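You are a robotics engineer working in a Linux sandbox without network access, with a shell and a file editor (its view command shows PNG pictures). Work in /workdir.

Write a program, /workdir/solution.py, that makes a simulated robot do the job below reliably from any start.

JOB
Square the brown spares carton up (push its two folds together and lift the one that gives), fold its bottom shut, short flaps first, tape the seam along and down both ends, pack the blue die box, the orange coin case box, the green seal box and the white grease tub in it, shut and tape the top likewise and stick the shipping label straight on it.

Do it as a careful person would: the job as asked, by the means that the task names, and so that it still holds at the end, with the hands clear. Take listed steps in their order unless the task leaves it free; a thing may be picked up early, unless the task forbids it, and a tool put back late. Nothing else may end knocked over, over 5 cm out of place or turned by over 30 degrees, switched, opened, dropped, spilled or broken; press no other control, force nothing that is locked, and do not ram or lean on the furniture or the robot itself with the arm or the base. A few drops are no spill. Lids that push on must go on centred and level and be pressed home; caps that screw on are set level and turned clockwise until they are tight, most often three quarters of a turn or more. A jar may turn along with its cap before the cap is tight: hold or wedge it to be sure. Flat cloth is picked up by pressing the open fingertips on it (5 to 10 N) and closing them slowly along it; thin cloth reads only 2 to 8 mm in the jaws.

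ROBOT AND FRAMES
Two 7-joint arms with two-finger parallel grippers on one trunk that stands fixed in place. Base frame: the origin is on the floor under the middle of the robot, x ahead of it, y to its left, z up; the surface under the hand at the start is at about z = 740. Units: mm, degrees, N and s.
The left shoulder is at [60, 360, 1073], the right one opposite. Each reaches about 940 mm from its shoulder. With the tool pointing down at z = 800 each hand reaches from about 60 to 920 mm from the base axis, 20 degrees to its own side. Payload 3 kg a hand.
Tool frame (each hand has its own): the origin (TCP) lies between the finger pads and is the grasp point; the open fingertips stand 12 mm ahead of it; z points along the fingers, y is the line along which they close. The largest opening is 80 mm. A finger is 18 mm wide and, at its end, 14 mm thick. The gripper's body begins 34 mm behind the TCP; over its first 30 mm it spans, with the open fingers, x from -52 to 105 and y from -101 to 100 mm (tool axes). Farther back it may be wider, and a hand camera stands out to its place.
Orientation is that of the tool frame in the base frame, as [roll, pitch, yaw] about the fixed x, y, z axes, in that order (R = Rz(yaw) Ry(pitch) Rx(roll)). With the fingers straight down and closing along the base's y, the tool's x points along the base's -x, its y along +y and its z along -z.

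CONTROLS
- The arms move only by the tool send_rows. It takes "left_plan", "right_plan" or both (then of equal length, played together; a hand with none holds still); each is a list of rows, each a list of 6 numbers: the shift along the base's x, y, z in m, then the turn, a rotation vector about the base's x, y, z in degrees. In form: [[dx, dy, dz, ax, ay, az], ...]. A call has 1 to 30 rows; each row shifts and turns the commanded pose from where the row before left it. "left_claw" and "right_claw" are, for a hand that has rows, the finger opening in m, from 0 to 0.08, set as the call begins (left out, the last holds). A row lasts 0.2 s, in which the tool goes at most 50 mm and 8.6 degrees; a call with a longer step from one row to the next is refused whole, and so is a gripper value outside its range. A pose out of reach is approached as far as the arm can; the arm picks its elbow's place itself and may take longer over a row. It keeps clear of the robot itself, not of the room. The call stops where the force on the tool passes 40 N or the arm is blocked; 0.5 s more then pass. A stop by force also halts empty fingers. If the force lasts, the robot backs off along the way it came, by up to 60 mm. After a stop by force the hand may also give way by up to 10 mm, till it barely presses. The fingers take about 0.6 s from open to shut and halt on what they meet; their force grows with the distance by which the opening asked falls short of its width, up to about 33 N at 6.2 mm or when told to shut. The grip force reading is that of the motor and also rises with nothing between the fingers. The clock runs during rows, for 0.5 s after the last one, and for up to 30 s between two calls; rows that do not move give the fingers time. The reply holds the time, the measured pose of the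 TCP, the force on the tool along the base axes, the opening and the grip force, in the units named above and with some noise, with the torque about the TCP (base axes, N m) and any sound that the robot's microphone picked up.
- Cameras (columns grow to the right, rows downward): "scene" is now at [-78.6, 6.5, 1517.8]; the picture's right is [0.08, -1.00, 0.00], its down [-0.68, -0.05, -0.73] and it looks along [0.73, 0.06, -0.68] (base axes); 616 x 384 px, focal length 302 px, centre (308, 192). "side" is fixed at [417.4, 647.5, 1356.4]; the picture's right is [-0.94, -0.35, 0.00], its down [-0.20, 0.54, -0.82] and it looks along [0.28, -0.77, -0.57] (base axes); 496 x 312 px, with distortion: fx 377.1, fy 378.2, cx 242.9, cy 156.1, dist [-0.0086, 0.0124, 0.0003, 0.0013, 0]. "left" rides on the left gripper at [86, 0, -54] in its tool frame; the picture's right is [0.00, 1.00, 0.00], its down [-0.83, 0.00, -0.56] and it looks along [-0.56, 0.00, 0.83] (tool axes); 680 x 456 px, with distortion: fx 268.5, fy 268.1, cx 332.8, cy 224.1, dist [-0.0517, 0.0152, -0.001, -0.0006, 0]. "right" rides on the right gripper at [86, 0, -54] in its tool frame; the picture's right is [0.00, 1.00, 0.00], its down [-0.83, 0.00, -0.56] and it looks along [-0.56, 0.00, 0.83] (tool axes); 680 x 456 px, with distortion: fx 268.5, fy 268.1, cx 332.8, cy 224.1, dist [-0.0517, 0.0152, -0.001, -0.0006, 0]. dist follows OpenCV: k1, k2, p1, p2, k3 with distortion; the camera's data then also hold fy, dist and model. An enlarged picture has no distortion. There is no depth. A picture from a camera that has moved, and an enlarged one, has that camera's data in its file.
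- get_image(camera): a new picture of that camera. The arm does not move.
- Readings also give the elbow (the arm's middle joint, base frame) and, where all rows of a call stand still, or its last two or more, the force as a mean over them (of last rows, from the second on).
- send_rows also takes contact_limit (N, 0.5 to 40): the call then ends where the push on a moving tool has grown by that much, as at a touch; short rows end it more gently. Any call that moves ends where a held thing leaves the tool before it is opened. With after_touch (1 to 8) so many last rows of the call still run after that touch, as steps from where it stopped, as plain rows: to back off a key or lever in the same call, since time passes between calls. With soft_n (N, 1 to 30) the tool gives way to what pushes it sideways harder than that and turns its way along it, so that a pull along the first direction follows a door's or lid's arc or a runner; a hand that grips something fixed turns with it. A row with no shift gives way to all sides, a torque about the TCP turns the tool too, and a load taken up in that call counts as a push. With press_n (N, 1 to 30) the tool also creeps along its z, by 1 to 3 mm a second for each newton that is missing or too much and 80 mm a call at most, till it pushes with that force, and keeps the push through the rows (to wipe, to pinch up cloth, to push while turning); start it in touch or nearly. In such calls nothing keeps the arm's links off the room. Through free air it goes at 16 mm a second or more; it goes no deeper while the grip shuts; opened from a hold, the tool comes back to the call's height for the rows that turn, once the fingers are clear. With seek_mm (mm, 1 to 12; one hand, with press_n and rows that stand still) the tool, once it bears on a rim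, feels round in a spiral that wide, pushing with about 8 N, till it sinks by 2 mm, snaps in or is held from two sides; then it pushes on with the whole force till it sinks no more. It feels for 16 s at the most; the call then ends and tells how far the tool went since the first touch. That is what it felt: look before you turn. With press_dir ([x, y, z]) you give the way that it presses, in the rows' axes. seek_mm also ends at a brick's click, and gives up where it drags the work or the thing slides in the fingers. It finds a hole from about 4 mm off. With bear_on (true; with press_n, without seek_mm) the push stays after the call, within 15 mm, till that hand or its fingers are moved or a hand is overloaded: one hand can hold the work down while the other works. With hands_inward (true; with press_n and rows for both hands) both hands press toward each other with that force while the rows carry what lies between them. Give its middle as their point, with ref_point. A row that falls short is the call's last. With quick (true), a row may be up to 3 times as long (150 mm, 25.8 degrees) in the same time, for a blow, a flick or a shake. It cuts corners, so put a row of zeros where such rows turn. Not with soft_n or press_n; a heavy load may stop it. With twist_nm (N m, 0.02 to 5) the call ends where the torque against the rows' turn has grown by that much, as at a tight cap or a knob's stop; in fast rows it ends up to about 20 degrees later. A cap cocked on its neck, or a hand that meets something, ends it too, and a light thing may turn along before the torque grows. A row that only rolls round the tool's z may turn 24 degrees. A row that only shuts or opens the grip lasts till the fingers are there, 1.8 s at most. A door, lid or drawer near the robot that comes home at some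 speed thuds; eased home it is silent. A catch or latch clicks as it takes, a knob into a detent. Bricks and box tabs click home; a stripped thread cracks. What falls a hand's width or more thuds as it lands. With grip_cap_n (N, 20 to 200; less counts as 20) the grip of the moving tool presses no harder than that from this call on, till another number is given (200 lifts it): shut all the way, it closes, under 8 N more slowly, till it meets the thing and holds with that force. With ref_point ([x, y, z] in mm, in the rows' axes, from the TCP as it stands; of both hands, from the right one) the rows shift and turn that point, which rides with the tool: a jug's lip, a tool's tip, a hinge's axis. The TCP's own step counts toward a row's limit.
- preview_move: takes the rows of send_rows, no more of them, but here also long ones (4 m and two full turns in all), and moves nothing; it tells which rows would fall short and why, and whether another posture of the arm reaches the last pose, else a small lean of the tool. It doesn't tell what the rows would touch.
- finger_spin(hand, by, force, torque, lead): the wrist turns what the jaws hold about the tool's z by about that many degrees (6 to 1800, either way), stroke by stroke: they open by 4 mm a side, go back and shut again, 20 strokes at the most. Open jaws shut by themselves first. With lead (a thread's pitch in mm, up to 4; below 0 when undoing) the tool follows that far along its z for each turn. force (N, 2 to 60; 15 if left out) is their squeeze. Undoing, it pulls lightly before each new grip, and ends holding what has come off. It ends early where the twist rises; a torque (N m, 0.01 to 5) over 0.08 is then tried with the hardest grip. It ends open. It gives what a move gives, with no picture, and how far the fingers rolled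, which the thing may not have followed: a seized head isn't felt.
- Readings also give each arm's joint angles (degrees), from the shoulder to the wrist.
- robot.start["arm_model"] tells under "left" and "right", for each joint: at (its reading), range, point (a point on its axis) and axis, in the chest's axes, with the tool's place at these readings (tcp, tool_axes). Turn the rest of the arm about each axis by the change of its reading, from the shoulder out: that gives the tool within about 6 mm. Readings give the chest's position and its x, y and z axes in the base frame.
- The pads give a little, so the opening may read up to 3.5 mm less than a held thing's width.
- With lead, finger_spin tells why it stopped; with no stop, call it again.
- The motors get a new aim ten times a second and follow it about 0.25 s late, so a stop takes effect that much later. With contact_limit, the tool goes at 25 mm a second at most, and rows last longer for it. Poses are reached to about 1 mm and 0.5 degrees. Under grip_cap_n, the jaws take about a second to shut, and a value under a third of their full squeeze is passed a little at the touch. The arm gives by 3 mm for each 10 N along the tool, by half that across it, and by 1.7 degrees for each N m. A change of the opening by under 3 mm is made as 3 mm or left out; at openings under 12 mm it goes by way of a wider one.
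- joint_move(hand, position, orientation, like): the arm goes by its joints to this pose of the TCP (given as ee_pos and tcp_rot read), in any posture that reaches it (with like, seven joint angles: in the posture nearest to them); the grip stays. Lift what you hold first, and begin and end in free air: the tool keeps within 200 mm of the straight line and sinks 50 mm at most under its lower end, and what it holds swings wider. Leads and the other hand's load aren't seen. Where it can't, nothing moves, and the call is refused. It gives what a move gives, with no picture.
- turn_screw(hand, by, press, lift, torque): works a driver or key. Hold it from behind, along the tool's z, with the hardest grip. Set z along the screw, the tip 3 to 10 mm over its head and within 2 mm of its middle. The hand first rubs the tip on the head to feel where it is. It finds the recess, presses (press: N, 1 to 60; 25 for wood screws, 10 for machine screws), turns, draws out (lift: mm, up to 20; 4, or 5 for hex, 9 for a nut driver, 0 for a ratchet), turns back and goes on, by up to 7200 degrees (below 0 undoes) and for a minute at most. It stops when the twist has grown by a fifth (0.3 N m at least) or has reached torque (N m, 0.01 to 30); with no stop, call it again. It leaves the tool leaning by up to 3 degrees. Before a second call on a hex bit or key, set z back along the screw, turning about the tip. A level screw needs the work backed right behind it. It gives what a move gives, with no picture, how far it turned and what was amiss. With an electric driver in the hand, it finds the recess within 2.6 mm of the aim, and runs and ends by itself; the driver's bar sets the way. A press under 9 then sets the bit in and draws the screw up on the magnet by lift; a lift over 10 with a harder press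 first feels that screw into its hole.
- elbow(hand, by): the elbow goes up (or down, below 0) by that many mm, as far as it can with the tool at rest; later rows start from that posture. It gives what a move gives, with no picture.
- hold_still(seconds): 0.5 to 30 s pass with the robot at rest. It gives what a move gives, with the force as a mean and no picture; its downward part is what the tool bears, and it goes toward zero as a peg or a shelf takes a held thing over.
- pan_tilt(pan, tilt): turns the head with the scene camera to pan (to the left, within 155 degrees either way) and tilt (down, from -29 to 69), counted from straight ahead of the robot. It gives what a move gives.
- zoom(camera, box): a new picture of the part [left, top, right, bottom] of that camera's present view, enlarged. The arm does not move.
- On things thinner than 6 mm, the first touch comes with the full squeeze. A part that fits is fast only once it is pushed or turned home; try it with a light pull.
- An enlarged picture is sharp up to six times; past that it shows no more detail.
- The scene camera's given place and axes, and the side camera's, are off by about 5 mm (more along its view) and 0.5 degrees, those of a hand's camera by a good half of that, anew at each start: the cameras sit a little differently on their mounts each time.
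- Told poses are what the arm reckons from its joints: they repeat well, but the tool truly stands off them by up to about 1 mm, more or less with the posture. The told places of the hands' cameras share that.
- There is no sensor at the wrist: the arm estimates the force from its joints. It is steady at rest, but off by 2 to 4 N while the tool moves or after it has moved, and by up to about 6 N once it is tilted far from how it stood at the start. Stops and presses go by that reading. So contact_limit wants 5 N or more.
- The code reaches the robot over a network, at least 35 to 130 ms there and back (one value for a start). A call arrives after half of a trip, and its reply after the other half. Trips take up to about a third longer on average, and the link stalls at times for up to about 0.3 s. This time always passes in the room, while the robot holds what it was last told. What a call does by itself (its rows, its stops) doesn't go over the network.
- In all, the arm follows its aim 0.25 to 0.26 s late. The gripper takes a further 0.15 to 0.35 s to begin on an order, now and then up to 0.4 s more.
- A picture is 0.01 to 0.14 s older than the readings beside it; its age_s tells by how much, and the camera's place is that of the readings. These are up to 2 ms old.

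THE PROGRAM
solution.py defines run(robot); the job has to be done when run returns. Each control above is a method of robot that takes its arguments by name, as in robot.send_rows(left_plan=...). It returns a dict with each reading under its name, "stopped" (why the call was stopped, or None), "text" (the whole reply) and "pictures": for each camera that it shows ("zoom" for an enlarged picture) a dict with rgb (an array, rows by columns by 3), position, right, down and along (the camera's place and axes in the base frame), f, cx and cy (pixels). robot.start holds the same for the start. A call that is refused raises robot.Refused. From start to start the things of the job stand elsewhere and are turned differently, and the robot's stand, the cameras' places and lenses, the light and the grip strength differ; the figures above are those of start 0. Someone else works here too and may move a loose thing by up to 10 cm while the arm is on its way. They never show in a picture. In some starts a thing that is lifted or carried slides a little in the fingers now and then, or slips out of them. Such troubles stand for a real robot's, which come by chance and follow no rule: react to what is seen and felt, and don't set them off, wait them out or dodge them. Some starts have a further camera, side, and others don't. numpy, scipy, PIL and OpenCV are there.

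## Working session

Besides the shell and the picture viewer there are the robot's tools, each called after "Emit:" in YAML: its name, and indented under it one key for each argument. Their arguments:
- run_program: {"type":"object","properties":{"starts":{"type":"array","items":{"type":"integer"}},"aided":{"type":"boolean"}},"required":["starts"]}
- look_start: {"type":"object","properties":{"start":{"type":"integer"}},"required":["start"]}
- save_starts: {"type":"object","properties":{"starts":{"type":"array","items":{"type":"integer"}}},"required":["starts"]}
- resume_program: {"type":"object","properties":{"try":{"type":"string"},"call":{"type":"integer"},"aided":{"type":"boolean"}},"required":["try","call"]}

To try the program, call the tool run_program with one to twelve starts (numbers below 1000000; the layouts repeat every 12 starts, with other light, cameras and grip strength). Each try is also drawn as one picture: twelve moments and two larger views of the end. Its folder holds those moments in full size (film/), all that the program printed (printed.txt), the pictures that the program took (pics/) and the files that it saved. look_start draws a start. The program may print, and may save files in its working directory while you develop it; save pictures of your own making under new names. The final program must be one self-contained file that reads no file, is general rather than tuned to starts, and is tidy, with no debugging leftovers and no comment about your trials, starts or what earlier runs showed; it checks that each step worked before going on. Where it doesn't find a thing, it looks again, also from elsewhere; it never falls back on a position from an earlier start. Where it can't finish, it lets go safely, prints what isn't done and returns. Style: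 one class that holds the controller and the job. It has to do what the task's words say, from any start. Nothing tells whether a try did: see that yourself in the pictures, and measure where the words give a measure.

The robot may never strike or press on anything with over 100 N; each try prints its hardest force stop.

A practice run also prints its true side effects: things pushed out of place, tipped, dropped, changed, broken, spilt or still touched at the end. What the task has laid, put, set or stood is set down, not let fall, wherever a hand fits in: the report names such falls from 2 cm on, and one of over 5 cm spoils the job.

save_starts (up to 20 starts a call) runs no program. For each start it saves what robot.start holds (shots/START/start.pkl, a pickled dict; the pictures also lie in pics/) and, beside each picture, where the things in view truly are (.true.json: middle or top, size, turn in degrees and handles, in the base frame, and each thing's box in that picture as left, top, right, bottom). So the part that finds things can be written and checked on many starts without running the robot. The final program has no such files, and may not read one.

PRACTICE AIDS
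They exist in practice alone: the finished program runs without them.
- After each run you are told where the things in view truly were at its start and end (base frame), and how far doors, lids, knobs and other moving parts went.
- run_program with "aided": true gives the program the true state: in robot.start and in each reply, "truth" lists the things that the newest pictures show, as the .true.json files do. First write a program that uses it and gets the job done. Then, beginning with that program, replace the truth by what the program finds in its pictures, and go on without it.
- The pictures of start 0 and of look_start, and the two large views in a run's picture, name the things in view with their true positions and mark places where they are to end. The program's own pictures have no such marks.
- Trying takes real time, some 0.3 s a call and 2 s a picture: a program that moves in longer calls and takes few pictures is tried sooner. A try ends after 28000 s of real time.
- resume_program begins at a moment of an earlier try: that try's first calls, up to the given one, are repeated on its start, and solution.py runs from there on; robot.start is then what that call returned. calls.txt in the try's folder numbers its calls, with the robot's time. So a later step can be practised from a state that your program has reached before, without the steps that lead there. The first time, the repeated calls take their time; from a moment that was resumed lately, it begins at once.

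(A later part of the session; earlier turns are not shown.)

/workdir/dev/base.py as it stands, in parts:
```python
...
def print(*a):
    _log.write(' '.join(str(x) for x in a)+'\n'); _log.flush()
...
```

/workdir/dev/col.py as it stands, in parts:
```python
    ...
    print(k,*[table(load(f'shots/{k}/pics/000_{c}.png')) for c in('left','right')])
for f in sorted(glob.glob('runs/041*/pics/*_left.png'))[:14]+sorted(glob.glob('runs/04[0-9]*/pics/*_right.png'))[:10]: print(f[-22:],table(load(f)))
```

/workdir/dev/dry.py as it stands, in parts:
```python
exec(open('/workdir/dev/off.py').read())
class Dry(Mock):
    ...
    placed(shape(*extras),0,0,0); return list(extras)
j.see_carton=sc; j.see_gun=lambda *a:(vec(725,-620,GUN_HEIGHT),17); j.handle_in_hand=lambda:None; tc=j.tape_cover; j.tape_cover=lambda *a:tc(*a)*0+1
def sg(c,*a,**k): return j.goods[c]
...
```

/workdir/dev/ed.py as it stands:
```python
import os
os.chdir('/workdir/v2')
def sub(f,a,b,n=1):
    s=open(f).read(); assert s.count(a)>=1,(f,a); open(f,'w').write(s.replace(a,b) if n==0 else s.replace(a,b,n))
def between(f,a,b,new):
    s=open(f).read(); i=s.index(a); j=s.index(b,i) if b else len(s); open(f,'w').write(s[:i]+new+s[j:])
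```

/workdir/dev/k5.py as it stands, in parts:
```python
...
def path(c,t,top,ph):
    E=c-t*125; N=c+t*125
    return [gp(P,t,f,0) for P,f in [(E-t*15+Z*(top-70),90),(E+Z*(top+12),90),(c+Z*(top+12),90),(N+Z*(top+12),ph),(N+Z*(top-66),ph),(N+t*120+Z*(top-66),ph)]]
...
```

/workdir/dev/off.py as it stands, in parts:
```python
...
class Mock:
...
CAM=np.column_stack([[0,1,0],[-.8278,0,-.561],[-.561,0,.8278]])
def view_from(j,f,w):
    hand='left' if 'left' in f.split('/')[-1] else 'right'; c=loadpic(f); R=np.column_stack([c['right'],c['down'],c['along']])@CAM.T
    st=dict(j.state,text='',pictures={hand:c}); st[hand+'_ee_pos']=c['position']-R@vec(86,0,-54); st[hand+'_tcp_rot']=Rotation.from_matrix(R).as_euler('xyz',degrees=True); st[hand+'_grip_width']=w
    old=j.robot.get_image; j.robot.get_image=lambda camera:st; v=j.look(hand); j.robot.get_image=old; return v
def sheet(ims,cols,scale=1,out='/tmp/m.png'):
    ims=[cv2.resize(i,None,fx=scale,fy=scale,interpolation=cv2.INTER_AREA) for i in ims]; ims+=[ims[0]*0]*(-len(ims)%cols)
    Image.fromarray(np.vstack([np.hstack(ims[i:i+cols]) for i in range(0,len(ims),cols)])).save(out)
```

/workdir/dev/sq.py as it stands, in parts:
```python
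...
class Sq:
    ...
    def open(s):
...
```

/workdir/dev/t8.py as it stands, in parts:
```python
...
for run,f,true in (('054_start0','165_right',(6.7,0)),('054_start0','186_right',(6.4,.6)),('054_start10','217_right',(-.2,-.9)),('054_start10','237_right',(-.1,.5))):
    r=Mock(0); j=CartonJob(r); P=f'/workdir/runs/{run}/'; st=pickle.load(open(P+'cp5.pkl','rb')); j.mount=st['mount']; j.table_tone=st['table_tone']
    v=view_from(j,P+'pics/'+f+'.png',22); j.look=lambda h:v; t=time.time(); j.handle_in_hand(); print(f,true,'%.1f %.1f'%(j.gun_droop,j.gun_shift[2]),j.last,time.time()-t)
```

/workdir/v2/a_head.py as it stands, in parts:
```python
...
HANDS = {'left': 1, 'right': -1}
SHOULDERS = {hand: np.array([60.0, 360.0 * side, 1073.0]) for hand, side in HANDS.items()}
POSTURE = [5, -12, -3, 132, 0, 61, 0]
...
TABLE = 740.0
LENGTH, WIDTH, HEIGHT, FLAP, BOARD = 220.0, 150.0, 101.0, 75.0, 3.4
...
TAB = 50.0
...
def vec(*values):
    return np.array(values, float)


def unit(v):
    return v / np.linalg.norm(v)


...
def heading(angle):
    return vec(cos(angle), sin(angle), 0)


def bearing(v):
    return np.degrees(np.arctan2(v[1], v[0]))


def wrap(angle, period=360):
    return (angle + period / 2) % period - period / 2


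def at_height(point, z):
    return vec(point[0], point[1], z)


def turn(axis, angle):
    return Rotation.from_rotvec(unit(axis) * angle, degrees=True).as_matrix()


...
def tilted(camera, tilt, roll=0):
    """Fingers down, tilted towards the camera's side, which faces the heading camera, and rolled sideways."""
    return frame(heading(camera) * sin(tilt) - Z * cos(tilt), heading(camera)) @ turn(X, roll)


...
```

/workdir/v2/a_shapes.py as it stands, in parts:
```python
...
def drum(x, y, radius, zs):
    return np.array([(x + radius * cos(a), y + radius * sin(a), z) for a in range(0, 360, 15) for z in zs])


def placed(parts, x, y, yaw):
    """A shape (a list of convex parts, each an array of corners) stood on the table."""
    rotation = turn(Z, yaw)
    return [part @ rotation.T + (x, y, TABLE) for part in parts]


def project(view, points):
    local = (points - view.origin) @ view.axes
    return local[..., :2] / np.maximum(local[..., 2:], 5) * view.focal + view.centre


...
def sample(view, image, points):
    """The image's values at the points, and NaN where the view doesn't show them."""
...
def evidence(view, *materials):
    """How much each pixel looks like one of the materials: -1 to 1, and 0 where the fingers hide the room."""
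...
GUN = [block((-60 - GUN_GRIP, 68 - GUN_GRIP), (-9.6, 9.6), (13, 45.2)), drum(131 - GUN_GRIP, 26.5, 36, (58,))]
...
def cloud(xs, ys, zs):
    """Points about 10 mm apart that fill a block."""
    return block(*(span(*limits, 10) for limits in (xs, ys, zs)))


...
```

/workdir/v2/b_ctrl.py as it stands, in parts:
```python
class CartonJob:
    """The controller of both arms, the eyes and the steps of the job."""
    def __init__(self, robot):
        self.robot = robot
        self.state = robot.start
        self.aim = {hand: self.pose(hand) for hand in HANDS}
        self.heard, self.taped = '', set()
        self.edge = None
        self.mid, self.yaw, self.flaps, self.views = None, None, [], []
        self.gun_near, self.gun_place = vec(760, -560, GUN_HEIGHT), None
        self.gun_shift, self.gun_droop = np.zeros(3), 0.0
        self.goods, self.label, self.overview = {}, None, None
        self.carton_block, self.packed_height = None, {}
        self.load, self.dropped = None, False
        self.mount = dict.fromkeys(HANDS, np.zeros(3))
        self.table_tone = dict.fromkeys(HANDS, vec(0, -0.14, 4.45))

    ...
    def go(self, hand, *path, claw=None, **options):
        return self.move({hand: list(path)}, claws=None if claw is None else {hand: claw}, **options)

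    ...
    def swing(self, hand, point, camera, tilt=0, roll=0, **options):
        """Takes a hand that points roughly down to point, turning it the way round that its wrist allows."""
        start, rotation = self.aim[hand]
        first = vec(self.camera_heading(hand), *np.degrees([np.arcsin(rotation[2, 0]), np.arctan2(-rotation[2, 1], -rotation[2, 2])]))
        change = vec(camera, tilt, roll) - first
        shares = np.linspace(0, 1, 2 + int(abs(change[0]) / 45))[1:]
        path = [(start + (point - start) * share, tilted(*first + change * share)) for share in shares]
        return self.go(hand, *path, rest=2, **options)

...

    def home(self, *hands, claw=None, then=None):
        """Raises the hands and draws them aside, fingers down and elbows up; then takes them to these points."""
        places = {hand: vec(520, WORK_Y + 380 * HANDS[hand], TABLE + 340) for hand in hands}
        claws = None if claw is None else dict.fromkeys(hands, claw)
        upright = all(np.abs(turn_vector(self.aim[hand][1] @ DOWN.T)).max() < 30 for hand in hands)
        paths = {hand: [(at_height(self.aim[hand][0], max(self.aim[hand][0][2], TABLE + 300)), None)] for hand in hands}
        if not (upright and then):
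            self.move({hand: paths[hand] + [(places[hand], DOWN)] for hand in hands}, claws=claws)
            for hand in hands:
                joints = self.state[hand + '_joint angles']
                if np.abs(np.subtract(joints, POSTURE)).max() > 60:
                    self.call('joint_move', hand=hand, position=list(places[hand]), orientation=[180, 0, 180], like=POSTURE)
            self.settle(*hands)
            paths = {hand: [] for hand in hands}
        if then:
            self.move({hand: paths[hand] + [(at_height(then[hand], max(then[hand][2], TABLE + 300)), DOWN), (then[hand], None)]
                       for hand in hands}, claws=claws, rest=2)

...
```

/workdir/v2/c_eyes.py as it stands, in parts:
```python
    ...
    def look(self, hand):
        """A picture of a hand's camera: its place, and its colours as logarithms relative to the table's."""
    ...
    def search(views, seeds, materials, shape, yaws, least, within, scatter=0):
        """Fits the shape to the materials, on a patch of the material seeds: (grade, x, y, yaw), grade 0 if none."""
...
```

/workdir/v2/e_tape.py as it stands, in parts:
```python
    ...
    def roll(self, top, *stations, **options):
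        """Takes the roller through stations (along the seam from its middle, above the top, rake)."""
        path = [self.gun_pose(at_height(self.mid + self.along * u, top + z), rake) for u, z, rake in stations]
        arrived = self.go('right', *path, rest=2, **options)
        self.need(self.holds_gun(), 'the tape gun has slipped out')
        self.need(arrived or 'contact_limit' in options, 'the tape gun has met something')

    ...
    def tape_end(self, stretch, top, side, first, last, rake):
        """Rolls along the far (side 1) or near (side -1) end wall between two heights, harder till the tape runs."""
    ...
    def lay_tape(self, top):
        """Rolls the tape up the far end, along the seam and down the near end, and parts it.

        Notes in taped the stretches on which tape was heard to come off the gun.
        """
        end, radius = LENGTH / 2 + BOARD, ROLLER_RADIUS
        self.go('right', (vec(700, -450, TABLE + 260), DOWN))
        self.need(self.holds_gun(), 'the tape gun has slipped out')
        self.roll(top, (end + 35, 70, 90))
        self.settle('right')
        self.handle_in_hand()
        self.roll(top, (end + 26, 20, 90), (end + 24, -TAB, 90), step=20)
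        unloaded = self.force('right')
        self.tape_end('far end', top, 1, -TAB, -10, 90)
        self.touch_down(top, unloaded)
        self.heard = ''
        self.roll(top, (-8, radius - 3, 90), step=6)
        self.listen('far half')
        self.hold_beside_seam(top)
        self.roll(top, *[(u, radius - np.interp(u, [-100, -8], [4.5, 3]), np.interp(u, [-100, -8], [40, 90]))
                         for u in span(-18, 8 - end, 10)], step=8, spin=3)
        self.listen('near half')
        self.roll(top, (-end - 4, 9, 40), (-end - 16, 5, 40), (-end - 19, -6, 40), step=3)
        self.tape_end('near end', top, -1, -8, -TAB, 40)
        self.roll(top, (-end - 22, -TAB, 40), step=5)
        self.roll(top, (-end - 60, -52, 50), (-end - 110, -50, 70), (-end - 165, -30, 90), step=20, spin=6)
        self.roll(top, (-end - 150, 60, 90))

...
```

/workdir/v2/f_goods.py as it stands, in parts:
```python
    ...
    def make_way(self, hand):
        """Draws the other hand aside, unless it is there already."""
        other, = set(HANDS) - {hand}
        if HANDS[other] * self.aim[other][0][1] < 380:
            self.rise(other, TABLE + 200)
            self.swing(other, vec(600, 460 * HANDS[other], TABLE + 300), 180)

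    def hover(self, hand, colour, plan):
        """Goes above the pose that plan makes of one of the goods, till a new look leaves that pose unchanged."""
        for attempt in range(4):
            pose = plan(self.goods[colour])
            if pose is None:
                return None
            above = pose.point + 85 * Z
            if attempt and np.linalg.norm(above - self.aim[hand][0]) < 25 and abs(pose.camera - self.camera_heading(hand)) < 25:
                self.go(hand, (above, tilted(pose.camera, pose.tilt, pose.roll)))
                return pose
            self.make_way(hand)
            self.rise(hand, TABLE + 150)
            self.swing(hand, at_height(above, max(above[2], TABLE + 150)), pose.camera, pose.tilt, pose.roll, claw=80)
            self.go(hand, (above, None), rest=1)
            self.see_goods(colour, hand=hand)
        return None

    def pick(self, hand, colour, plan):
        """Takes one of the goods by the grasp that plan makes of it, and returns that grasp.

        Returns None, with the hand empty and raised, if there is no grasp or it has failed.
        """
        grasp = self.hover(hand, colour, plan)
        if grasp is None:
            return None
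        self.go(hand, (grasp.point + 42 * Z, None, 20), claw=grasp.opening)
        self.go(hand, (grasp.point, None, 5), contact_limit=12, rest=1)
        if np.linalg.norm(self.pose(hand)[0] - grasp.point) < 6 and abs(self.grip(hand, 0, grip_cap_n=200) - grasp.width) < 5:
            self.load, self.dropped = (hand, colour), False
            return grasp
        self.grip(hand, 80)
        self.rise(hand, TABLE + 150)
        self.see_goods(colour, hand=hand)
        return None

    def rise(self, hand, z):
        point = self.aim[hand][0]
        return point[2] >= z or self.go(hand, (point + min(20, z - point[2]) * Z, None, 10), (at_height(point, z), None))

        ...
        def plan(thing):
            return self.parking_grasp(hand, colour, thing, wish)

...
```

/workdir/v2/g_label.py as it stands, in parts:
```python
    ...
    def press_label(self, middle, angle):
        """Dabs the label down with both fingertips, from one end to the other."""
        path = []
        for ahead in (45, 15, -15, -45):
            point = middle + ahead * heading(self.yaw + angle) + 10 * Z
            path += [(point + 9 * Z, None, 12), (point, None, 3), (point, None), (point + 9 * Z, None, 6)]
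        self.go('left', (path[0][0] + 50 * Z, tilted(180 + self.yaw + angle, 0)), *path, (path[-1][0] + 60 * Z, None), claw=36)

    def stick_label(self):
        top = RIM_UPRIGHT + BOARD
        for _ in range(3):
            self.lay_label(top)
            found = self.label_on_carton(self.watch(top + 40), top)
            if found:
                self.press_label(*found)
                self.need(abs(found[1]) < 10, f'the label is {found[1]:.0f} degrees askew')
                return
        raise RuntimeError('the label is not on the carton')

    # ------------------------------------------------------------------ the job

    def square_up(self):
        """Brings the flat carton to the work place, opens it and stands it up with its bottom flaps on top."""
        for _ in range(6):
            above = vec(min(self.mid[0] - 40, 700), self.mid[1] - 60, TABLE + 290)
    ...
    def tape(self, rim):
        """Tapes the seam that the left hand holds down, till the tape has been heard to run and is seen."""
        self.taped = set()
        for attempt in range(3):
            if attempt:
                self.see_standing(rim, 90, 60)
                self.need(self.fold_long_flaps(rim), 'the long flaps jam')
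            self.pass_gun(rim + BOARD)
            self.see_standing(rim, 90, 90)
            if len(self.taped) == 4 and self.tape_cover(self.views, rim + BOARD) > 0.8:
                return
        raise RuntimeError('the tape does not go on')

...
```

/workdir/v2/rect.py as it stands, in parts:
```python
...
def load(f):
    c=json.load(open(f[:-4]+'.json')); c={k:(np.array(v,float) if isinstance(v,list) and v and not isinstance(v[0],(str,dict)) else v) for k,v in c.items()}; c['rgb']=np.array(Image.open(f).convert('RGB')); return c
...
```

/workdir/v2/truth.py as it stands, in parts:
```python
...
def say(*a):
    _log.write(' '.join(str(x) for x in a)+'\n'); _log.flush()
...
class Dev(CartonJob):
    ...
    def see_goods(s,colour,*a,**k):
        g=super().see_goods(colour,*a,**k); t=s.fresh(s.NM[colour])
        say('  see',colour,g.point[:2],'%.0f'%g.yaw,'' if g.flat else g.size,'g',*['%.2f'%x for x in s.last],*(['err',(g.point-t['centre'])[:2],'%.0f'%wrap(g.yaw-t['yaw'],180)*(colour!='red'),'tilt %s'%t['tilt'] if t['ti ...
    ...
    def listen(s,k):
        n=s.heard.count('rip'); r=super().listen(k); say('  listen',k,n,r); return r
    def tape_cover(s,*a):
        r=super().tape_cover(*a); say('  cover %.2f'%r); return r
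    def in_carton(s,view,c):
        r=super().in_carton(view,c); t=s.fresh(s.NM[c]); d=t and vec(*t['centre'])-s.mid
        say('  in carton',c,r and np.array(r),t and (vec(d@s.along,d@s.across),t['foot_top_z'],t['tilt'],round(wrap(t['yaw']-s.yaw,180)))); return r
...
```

View /workdir/runs/055_start4/film.png

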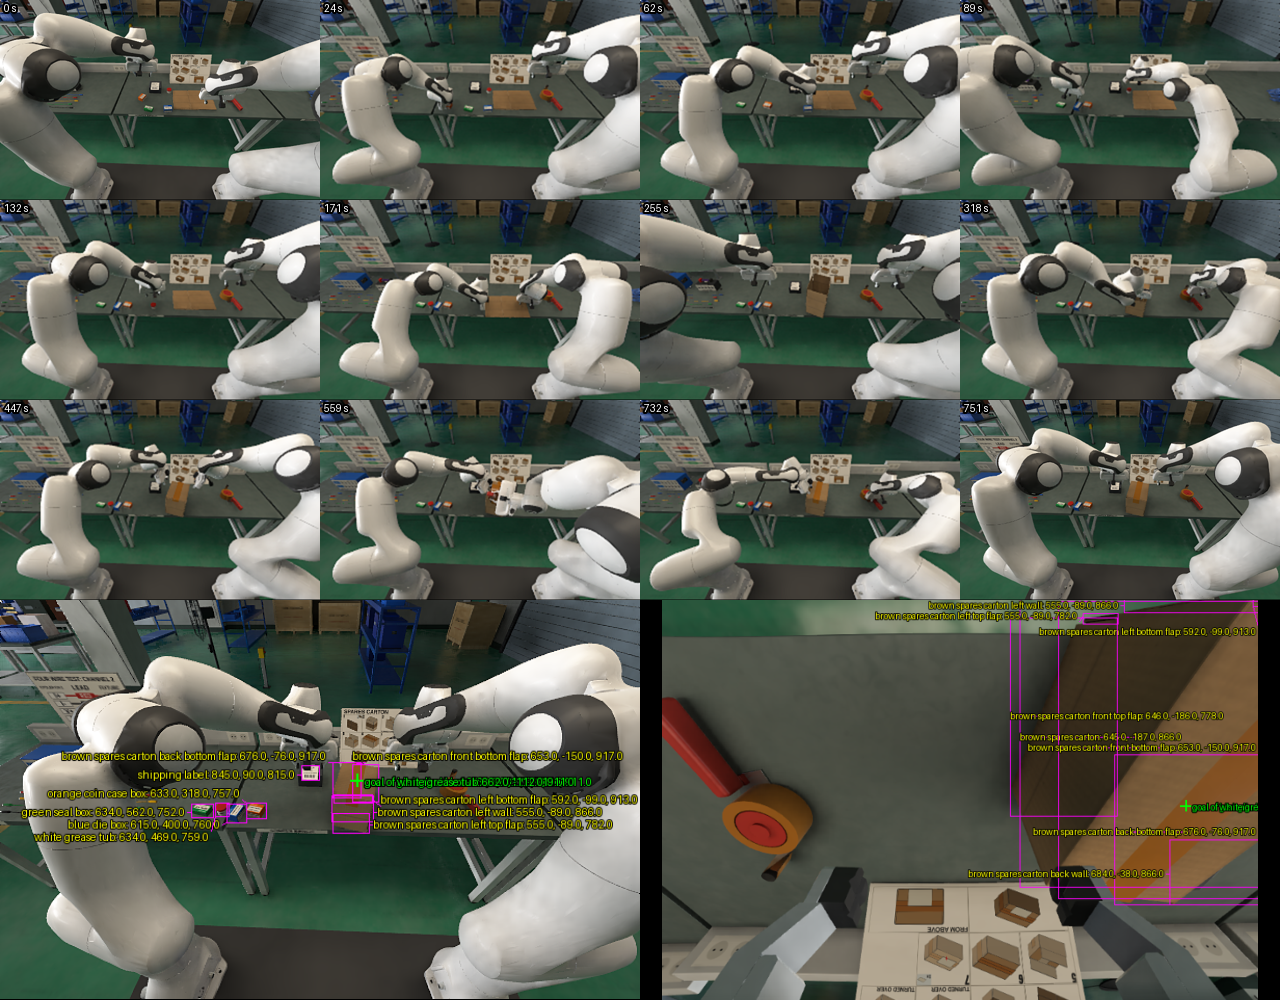

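```bash
cd /workdir; rm -f /tmp/m.png; python3 - <<'E'
from PIL import Image
import glob
fs=['runs/055_start4/film/08_447s.png','runs/055_start4/film/11_751s.png',sorted(glob.glob('runs/055_start11/film/*'))[-1],sorted(glob.glob('runs/055_start3/film/*'))[-1]]
o=Image.new('RGB',(1440,480))
for i,f in enumerate(fs):
    a=Image.open(f); w,h=a.size; print(a.size)
    o.paste(a.crop((int(w*.49),int(h*.39),int(w*.49)+w*72//616,int(h*.39)+w*96//616)).resize((360,480),Image.LANCZOS),(360*i,0))
o.save('/tmp/m.png')
E
```

```text
(640, 400)
(640, 400)
(640, 400)
(640, 400)
```

View /tmp/m.png

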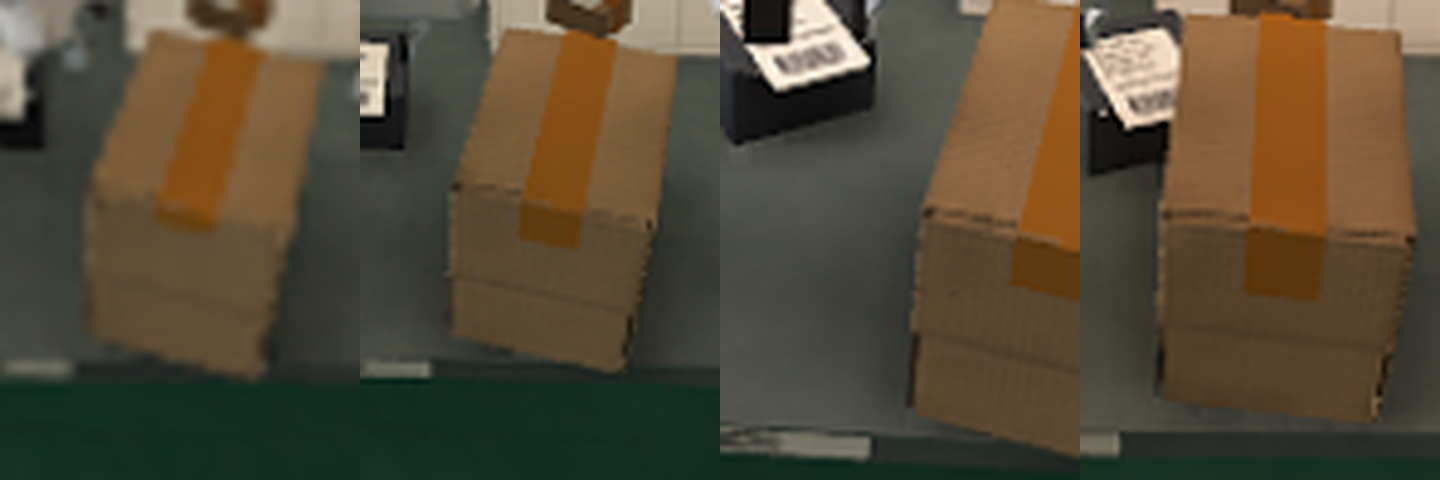

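```bash
cd /workdir; rm -f /tmp/m.png; cat > dev/t9.py <<'E'
exec(open('/workdir/dev/off.py').read())
ims=[]
for run in ('055_start4','055_start3'):
    P=f'/workdir/runs/{run}/'; r=Mock(0); j=CartonJob(r); st=pickle.load(open(P+'cp5.pkl','rb')); j.mount=st['mount']; j.table_tone=st['table_tone']
    for f in sorted(glob.glob(P+'pics/*_right.true.json')+glob.glob(P+'pics/*_right.png')):
        if not f.endswith('png'): continue
        c=json.load(open(f[:-4]+'.json')); p=c['position']
        if p[1]<-500 and 940<p[2]<1000: break
    v=view_from(j,f,80); j.edge=st['edge']; g,x,y,yaw=j.search([v],'red',['red'],GUN,range(-180,180,6),900,lambda p:True); print(f,g,x,y,yaw)
    for z in (5,53):
        xs,ys=np.meshgrid(np.arange(40,240,.3),np.arange(80,-80,-.3)); pts=np.dstack([xs,ys,xs*0+z])@turn(Z,yaw).T+(x,y,TABLE); px=project(v,pts).astype(np.float32)
        im=np.clip(cv2.remap(v.rgb,px[...,0],px[...,1],cv2.INTER_CUBIC)*1.5,0,255).astype(np.uint8)
        for a in range(40,240,20): cv2.line(im,(int((a-40)/.3),0),(int((a-40)/.3),8),(255,255,0)); cv2.putText(im,str(a),(int((a-40)/.3),20),0,.4,(255,255,0))
        for a in range(-80,80,20): cv2.putText(im,str(a),(0,int((80-a)/.3)),0,.4,(255,255,0))
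        cv2.circle(im,(int((177-40)/.3),int((80+33)/.3)),40,(0,255,255)); ims.append(im)
sheet(ims,2)
E
python3 dev/t9.py
```

```text
/workdir/runs/055_start4/pics/181_right.png 0.949925 717.443846232582 -630.090146890418 10.71079568894626
/workdir/runs/055_start3/pics/156_right.png 0.92465174 817.8292919982486 -611.1563832980826 -1.2694431749330404
```

View /tmp/m.png

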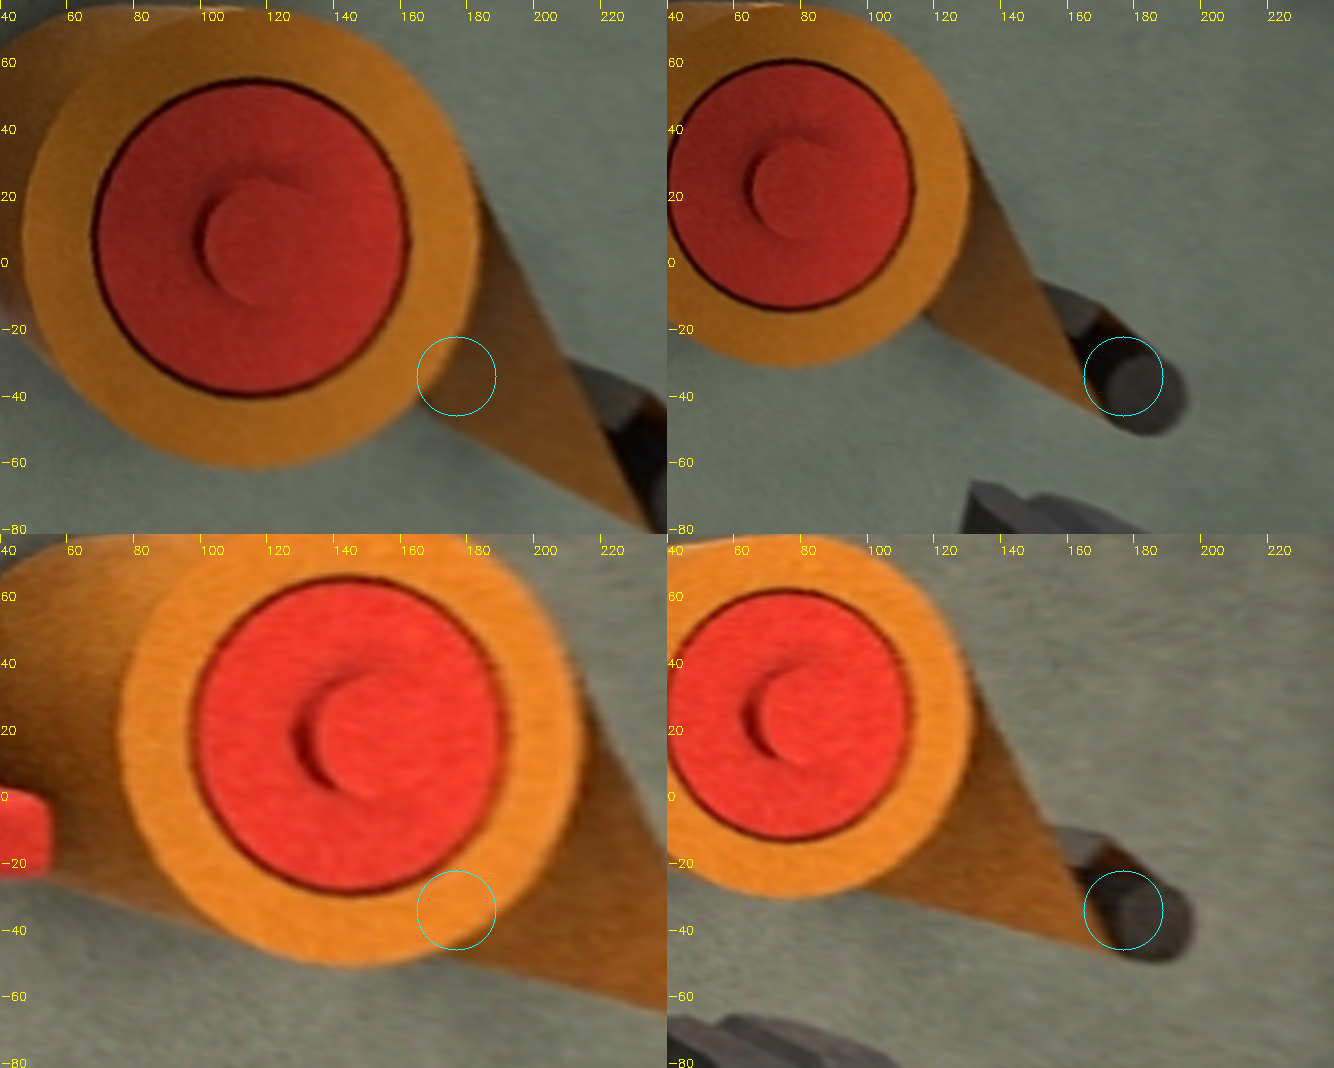

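```bash
cd /workdir; rm -f /tmp/m.png; cat > dev/t9.py <<'E'
exec(open('/workdir/dev/off.py').read())
ims=[]
for run,G in (('055_start4',(717.4+4.7,-630.1+1.2,10)),('055_start11',None),('055_start2',None)):
    P=f'/workdir/runs/{run}/'; r=Mock(0); j=CartonJob(r); st=pickle.load(open(P+'cp5.pkl','rb')); j.mount=st['mount']; j.table_tone=st['table_tone']
    if G is None:
        l=[x for x in open(P+'log.txt') if x.startswith('  gun')][0].replace('[',' ').replace(']',' ').split(); G=(float(l[1])-float(l[6]),float(l[2])-float(l[7]),float(l[3])-float(l[8]))
    x,y,yaw=G; nose=vec(177,-33,29)@turn(Z,yaw).T+(x,y,TABLE); seen=[]
    for f in sorted(glob.glob(P+'pics/*_right.png'))[:18]:
        c=json.load(open(f[:-4]+'.json')); p=vec(*c['position'])
        if any(np.linalg.norm(p-q)<60 for q in seen): continue
        v=view_from(j,f,80); px=project(v,nose)
        if not(30<px[0]<650 and 30<px[1]<400 and v.open[int(px[1]),int(px[0])]): continue
        seen.append(p); d=np.linalg.norm(nose-p); 
        if d>520: continue
        k=3*d/ v.focal[0]*1.2; M=np.array([[k,0,200-k*px[0]],[0,k,150-k*px[1]]]); im=np.clip(cv2.warpAffine(v.rgb,M,(400,300),flags=cv2.INTER_CUBIC)*1.6,0,255).astype(np.uint8)
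        for z in (3,55):
            q=project(v,drum(177,-33,12,(z,))@turn(Z,yaw).T+(x,y,TABLE))*k+M[:,2]
            for a in q: cv2.circle(im,tuple(a.astype(int)),0,(0,255,255))
        cv2.putText(im,f[-20:-10]+str(((p-(x,y,TABLE))@turn(Z,yaw)).round()),(0,12),0,.45,(255,255,0)); ims.append(im)
sheet(ims[:9],3)
E
python3 dev/t9.py
```

```text
Traceback (most recent call last):
  File "/workdir/dev/t9.py", line 6, in <module>
    l=[x for x in open(P+'log.txt') if x.startswith('  gun')][0].replace('[',' ').replace(']',' ').split(); G=(float(l[1])-float(l[6]),float(l[2])-float(l[7]),float(l[3])-float(l[8]))
                                                                                                                                 ~^^^
IndexError: list index out of range
```

View /tmp/m.png

```text
The path /tmp/m.png does not exist. Please provide a valid path.
```

```bash
cd /workdir; sed -i "s/if x.startswith('  gun')\]/if x.startswith('  gun') and 'err' in x]/" dev/t9.py; python3 dev/t9.py
```

```text
Traceback (most recent call last):
  File "/workdir/dev/t9.py", line 6, in <module>
    l=[x for x in open(P+'log.txt') if x.startswith('  gun') and 'err' in x][0].replace('[',' ').replace(']',' ').split(); G=(float(l[1])-float(l[6]),float(l[2])-float(l[7]),float(l[3])-float(l[8]))
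      ~~~~~~~~~~~~~~~~~~~~~~~~~~~~~~~~~~~~~~~~~~~~~~~~~~~~~~~~~~~~~~~~~~~~~~^^^
IndexError: list index out of range
```

View /tmp/m.png

```text
The path /tmp/m.png does not exist. Please provide a valid path.
```

```bash
cd /workdir; sed -i "s/if x.startswith('  gun') and 'err' in x\]/if x.startswith('  gun')]/; s/G=(float(l\[1\])-float(l\[6\]).*/G=(float(l[1])+3,float(l[2])+1,float(l[3]))/" dev/t9.py; python3 dev/t9.py
```

```text
(no output)
```

View /tmp/m.png

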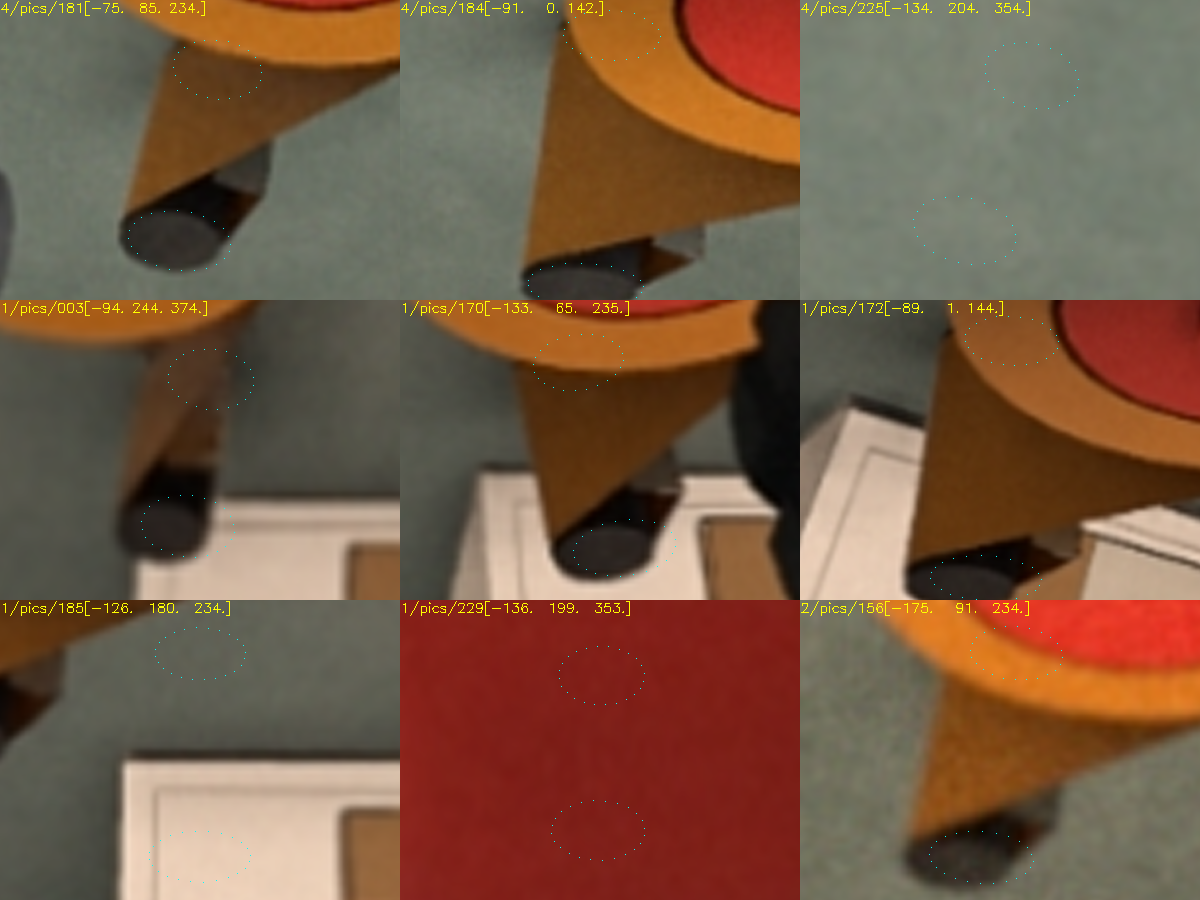

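```bash
cd /workdir; cat dev/kin.py; cat dev/k5.py | head -30; grep -h "   q " runs/04*/log.txt runs/03*/log.txt 2>/dev/null | grep right | tail -12; dev/lg 055_start10 1 all | grep -v "^#.*\(rise\|hover\|lower\)" | sed -n '/red/,$p' | head -30
```

```text
import numpy as np, pickle
from scipy.spatial.transform import Rotation as Rot
class Arm:
    def __init__(s,m,chest=(0,0,1073)):
        s.q0=np.array(m['at'],float); s.lim=np.array(m['range'],float)
        s.pt=np.array(m['point'],float)+chest; s.ax=np.array(m['axis'],float); s.ax/=np.linalg.norm(s.ax,axis=1)[:,None]
        s.p0=np.array(m['tcp'],float)+chest; s.R0=Rot.from_matrix(np.array(m['tool_axes']).T).as_matrix()
        s.K=np.array([[[0,-a[2],a[1]],[a[2],0,-a[0]],[-a[1],a[0],0]] for a in s.ax]); s.K2=s.K@s.K
    def fk(s,q):
        R=np.eye(3); t=np.zeros(3); P=[];A=[]
        d=np.radians(np.asarray(q)-s.q0)
        for i in range(7):
            P.append(R@s.pt[i]+t); A.append(R@s.ax[i])
            Ri=np.eye(3)+np.sin(d[i])*s.K[i]+(1-np.cos(d[i]))*s.K2[i]
            t=t+R@(s.pt[i]-Ri@s.pt[i]); R=R@Ri
        return R@s.p0+t,R@s.R0,np.array(P),np.array(A)
    def ik(s,p,R,q,it=60,margin=3):
        q=np.array(q,float); lo=s.lim[:,0]+margin; hi=s.lim[:,1]-margin; lo[3]=30
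        for k in range(it):
            pp,RR,P,A=s.fk(q)
            e=np.r_[p-pp,200*Rot.from_matrix(R@RR.T).as_rotvec()]
            if np.linalg.norm(e)<0.3: break
            J=np.vstack([np.cross(A,pp-P).T,200*A.T])
            free=np.ones(7,bool)
            for _ in range(3):
                Jf=J*free; dq=np.degrees(Jf.T@np.linalg.solve(Jf@Jf.T+100*np.eye(6),e))
                bad=((q<=lo)&(dq<0))|((q>=hi)&(dq>0))
                if not bad.any(): break
                free&=~bad
            dq*=min(1,12/max(1e-9,np.abs(dq).max())); q=np.clip(q+dq,lo,hi)
        return q,np.linalg.norm(e)
def load():
    d=pickle.load(open('/workdir/shots/0/start.pkl','rb'))
    return {h:Arm(d['arm_model'][h]) for h in('left','right')}
exec(open('k4.py').read().split('\nif __name__')[0])
ROLLER=V(-177,-33,0); a=A['right']; print(a.lim.tolist())
def path(c,t,top,ph):
    E=c-t*125; N=c+t*125
    return [gp(P,t,f,0) for P,f in [(E-t*15+Z*(top-70),90),(E+Z*(top+12),90),(c+Z*(top+12),90),(N+Z*(top+12),ph),(N+Z*(top-66),ph),(N+t*120+Z*(top-66),ph)]]
q0,e=a.ik(V(700,-400,1000),DOWN,a.q0)
for ph in (38,46):
 for ang in (155,166,176):
  for cy in (-110,-50):
    t=V(cosd(ang),sind(ang),0); out=[]
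    for cx,top in ((643,920),(700,920),(643,848),(700,848)):
        q=q0; p0,R0=a.fk(q)[:2]; ms=[]; qs=[]
        for p,R in path(V(cx,cy,0),t,top,ph):
            r=rv(R@R0.T)
            for s in np.linspace(0,1,5)[1:]: q,m=best('right',q,p0+(p-p0)*s,Rot.from_rotvec(r*s,degrees=True).as_matrix()@R0)
            ms.append(round(m)); qs.append(q.round().astype(int)); p0,R0=p,R
        out.append((min(ms[:3]),ms[3],ms[4],ms[5]))
        if (cx,top)==(643,848): qq=qs[4]
    print(ph,ang,cy,out,qq)
   q right [-10  36  18  81  91  67  62]
   q right [ -5   0  32 157 131  74 -34]
   q right [ -8   7  -1 130  81  74  46]
   q right [-7 42 14 78 88 71 60]
   q right [ 138  -32 -113  157  156   68  -77]
   q right [ -5 -20  27 159 121  75  38]
   q right [ 16  15  -9 121  40  42 -98]
   q right [-13 -25  33 162 122  79  40]
   q right [  0  24 -16 101  75  97  53]
   q right [  9  30   9  81  11  57 -65]
   q right [-8 34 14 80 92 68 64]
   q right [  0  -6  30 160 135  74 -32]
  see red [889.6 -85.9] 2  g 0.93 err [-1.4  1.1]  
   !! 67 ['right hand OOR: row 5 (row 5: the arm is stretched; short by 0.0 mm and 5.0 degrees)']
#67 105s swing r[898 -79 889] w80 
  see red [890.3 -85. ] 4  g 0.95 err [-0.7  2. ]  
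#71 109s swing r[898 -78 891] w80 
  see red [889.7 -85.5] 4  g 0.93 err [-1.3  1.5]  
   !! 75 ['right hand OOR: row 5 (row 5: the arm is stretched; short by 1.0 mm and 3.0 degrees)']
#75 113s swing r[896 -78 890] w80 
  see red [890.7 -84.9] 4  g 0.95 err [-0.3  2.1]  
#79 121s swing r[899 -79 890] w80 
  see red [889.7 -85.6] 1  g 0.93 err [-1.3  1.4]  
   !! 83 ['right hand OOR: row 5 (row 5: the arm is stretched; short by 1.0 mm and 3.0 degrees)']
#83 125s swing r[897 -80 890] w80 
  see red [890.6 -84.7] -1  g 0.95 err [-0.4  2.3]  
#87 129s swing r[898 -78 891] w80 
  see red [889.6 -85.6] 4  g 0.93 err [-1.4  1.4]  
   !! 91 ['right hand OOR: row 5 (row 5: the arm is stretched; short by 1.0 mm and 3.0 degrees)']
#91 134s swing r[896 -79 891] w80 
  see red [890.4 -84.5] 3  g 0.95 err [-0.6  2.5]  
#95 141s swing r[898 -78 890] w80 
  see red [889.6 -85.8] 4  g 0.93 err [-1.4  1.2]  
   !! 99 ['right hand OOR: row 5 (row 5: the arm is stretched; short by 1.0 mm and 3.0 degrees)']
#99 146s swing r[897 -79 890] w80 
  see red [890.6 -84.5] 7  g 0.94 err [-0.4  2.5]  
#103 152s swing r[898 -78 891] w80 
  see red [889.4 -85.6] 6  g 0.93 err [-1.6  1.4]  
   !! 107 ['right hand OOR: row 5 (row 5: the arm is stretched; short by 1.0 mm and 4.0 degrees)']
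#107 156s swing r[897 -78 891] w80 
  see red [890.2 -84.4] 5  g 0.95 err [-0.8  2.6]  
#111 163s swing r[897 -78 890] w80 
```

```bash
cd /workdir; dev/lg 055_start10 1 all | sed -n '/^#1[2-9][0-9]/,$p' | grep -v "see red" | sed -n '8,50p' | cut -c1-120 | awk 'NR>14' | head -24; cat > dev/t10.py <<'E'
exec(open('/workdir/dev/off.py').read())
sys.path.insert(0,'/workdir/dev'); import kin
A=kin.load(); a=A['right']; print(a.lim.tolist())
P='/workdir/runs/055_start10/pics/'
fs=sorted(glob.glob(P+'*_right.json'))
for f in fs[5:8]+fs[-3:]:
    c=json.load(open(f)); R=np.column_stack([c['right'],c['down'],c['along']])@CAM.T; p=vec(*c['position'])-R@vec(86,0,-54)
    cam=bearing(R[:,0]); t,r=np.degrees([np.arcsin(R[2,0]),np.arctan2(-R[2,1],-R[2,2])])
    axis=R[:,2]; flange=p-207*axis-SHOULDERS['right']; wrist=flange-88*unit(flange-axis*(flange@axis))
    q,e=a.ik(p,R,POSTURE,200,0); print(f[-14:],p,'cam %.0f tilt %.0f roll %.0f'%(cam,t,r),'wrist %.0f'%np.linalg.norm(wrist),q,e)
E
python3 dev/t10.py
```

```text
#144 205s hover r[898 -78 880] w80 
#146 206s rise r[898 -78 890] w80 
   !! 147 ['right hand OOR: row 5 (row 5: the arm is stretched; short by 0.0 mm and 4.0 degrees)']
#147 208s swing r[898 -78 890] w80 
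#148 209s hover r[896 -79 879] w80 
#150 211s rise r[896 -79 890] w80 
#151 213s swing r[898 -78 890] w80 
#152 214s hover r[898 -78 879] w80 
#154 215s rise r[897 -78 891] w80 
   !! 155 ['right hand OOR: row 5 (row 5: the arm is stretched; short by 1.0 mm and 3.0 degrees)']
#155 217s swing r[896 -78 890] w80 
#156 218s hover r[896 -80 879] w80 
#158 222s rise r[896 -79 890] w80 
#159 224s swing r[897 -78 890] w80 
#160 224s hover r[897 -78 880] w80 
#162 226s rise r[898 -78 890] w80 
   !! 163 ['right hand OOR: row 5 (row 5: the arm is stretched; short by 1.0 mm and 3.0 degrees)']
#163 228s swing r[896 -79 890] w80 
#164 229s hover r[896 -79 880] w80 
#166 230s rise r[896 -78 890] w80 
#167 232s swing r[898 -78 891] w80 
#168 233s hover r[898 -78 880] w80 
#170 235s rise r[898 -78 890] w80 
   !! 171 ['right hand OOR: row 5 (row 5: the arm is stretched; short by 1.0 mm and 3.0 degrees)']
[[-164.0, 164.0], [-99.0, 99.0], [-164.0, 164.0], [6.0, 174.0], [-164.0, 164.0], [-33.0, 179.0], [-209.0, 119.0]]
084_right.json [896.3 -79.2 879.7] cam -55 tilt 20 roll 20 wrist 717 [ 15.8  74.7  12.5  35.1 -32.   47.9 -95.1] 0.09062969959478204
089_right.json [897.5 -78.6 879.2] cam -30 tilt 30 roll 28 wrist 689 [   3.7   68.3   23.7   57.2  -44.8   20.1 -115.1] 0.03706456731619604
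094_right.json [896.  -79.6 879.9] cam -57 tilt 20 roll 20 wrist 719 [ 16.9  77.1  11.9  30.2 -31.   51.  -94.2] 0.17273177996823977
306_right.json [810.5 -90.5 878.3] cam -106 tilt 28 roll 19 wrist 718 [ 26.3  73.4   3.3  31.8 -36.6  81.9 -43.3] 0.21999534085812383
310_right.json [810.8 -90.  885.1] cam -107 tilt 28 roll 19 wrist 719 [ 27.4  73.9   0.3  30.  -33.6  82.7 -44.1] 0.2991237948885716
314_right.json [809.8 -90.2 887.8] cam -107 tilt 28 roll 19 wrist 718 [ 26.4  72.7   3.4  31.7 -36.6  82.8 -43.3] 0.21633806273009154
```

```bash
cd /workdir/v2; python3 - <<'E'
exec(open('/workdir/dev/ed.py').read())
between('b_ctrl.py',"        shares = np.linspace(0, 1, 2 + int(abs(change[0]) / 45))[1:]","    def home",'''        path = []
        for share in np.linspace(0, 1, 2 + int(abs(change[0]) / 24))[1:]:
            angles, place = first + change * share, start + (point - start) * share
            while share < 1 and self.stretch(hand, place, *angles) > 708:
                place = place + 6 * unit(SHOULDERS[hand] - place) * (1, 1, 0)
            path.append((place, tilted(*angles)))
        return self.go(hand, *path, rest=2, **options)

    @staticmethod
    def stretch(hand, point, camera, tilt, roll=0):
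        """The distance from the shoulder to the wrist in this pose."""
        axis = tilted(camera, tilt, roll)[:, 2]
        flange = point - 207 * axis - SHOULDERS[hand]
        return np.linalg.norm(flange - 88 * unit(flange - axis * (flange @ axis)))

    def reaches(self, hand, point, camera, tilt, roll=0, stretch=708):
        """Whether the arm can hold this pose, with its last joint and its stretch within their limits."""
        flange = point - 207 * tilted(camera, tilt, roll)[:, 2] - SHOULDERS[hand]
        last_joint = HANDS[hand] * (camera - 180 - bearing(flange))
        return -195 < last_joint < 114 and self.stretch(hand, point, camera, tilt, roll) < stretch

''')
between('f_goods.py',"        for attempt in range(4):\n            pose = plan","    def pick",'''        pose = plan(self.goods[colour])
        for _ in range(4):
            if pose is None:
                break
            old_pose, old = pose, self.goods[colour]
            self.make_way(hand)
            self.rise(hand, TABLE + 150)
            self.swing(hand, at_height(pose.point, max(pose.point[2] + 85, TABLE + 150)), pose.camera, pose.tilt, pose.roll, claw=80)
            self.go(hand, (pose.point + 85 * Z, None), rest=1)
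            new = self.see_goods(colour, hand=hand)
            turned = 0 if new.round else wrap(new.yaw - old.yaw, 180)
            if np.linalg.norm(new.point - old.point) < 4 and abs(turned) < 4 and new.size == old.size:
                pose.point, pose.camera = pose.point + new.point - old.point, pose.camera + turned
            else:
                pose = plan(new)
            if pose and np.linalg.norm(pose.point - old_pose.point) < 25 and abs(pose.camera - old_pose.camera) < 25:
                self.swing(hand, pose.point + 85 * Z, pose.camera, pose.tilt, pose.roll)
                return pose
        return None

''')
sub('e_tape.py',"""        self.roll(top, (-end - 4, 9, 40), (-end - 16, 5, 40), (-end - 19, -6, 40), step=3)
        self.tape_end('near end', top, -1, -8, -TAB, 40)
        self.roll(top, (-end - 22, -TAB, 40), step=5)
        self.roll(top, (-end - 60, -52, 50),""","""        self.roll(top, (-end - 4, 9, 37), (-end - 16, 5, 31), (-end - 19, -6, 26), step=3, spin=2)
        self.tape_end('near end', top, -1, -8, -TAB, 26)
        self.roll(top, (-end - 20, -TAB, 28), step=5)
        self.roll(top, (-end - 60, -52, 48),""")
between('e_tape.py','    def tape_cover',None,'''    def tape_seen(self, top):
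        """Whether a look from the robot's side shows the tape along the seam and well down the near end."""
        end, height = LENGTH / 2 + BOARD, top - TABLE
        self.go('left', (self.aim['left'][0] + 120 * self.across, None))
        self.go('right', (at_height(self.mid - 130 * self.along - 60 * self.across, top + 125), tilted(180 + self.yaw, -15)), rest=2)
        view = self.look('right')
        stretches = [cloud((8 - end, end - 8), (-12, 12), (height, height)), cloud((-end, -end), (-12, 12), (height - 42, height - 8))]
        shares = [sample(view, evidence(view, 'tape'), points) for points in placed(stretches, *self.mid[:2], self.yaw)]
        self.last = [np.mean(s > 0) for s in shares], [np.mean(np.isfinite(s)) for s in shares]
        return all(np.sum(values > 0) > 0.85 * np.sum(np.isfinite(values)) for values in shares)
''')
sub('g_label.py',"len(self.taped) == 4 and self.tape_cover(self.views, rim + BOARD) > 0.8","self.tape_seen(rim + BOARD) and len(self.taped) == 4")
sub('g_label.py',"self.go('left', (path[0][0] + 50 * Z,","self.go('left', (self.aim['left'][0] + 200 * self.across + 60 * Z, None))\n        self.go('right', (path[0][0] + 50 * Z,")
between('truth.py',"    def tape_cover","    def in_carton","""    def tape_seen(s,*a):
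        r=super().tape_seen(*a); say('  cover',r,np.round(np.array(s.last)*100).tolist()); return r
""")
sub('truth.py',"r=super().listen(k); say('  listen',k,n,r); return r","r=super().listen(k); say('  listen',k,n,r)\n        if k=='near end': s.q('right')\n        return r")
E
cd ..; sed -i 's/tc=j.tape_cover; j.tape_cover=lambda \*a:tc(\*a)\*0+1/tc=j.tape_seen; j.tape_seen=lambda *a:tc(*a) or 1/' dev/dry.py; python3 dev/dry.py 2>&1 | tail -3
cat > dev/t11.py <<'E'
exec(open('/workdir/dev/off.py').read())
R=tilted(180-14,-15); u,v=heading(-14),heading(76)
for top in (920,848):
  p=at_height(vec(650,-110,0)-130*u-60*v,top+125); w=SimpleNamespace(origin=p+R@vec(86,0,-54),axes=R@CAM,focal=268,centre=vec(333,224))
  print(p,w.origin,project(w,placed([np.array([(113,0,top-740),(0,0,top-740),(-113,0,top-740),(-113,0,top-790)])],650,-110,-14)[0]), project(w,np.array([(0,40,12),(0,-40,12)])@R.T+p))
E
python3 dev/t11.py
```

```text
fold the top shut 147
tape the top 186
stick the label on 207
[ 509.3 -136.8 1045. ] [ 415.2 -113.3 1074.9] [[377.9 302.8]
 [391.9 254.9]
 [418.7 163.3]
 [406.  126.3]] [[437.2 313. ]
 [228.8 313. ]]
[ 509.3 -136.8  973. ] [ 415.2 -113.3 1002.9] [[377.9 302.8]
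 [391.9 254.9]
 [418.7 163.3]
 [406.  126.3]] [[437.2 313. ]
 [228.8 313. ]]
```

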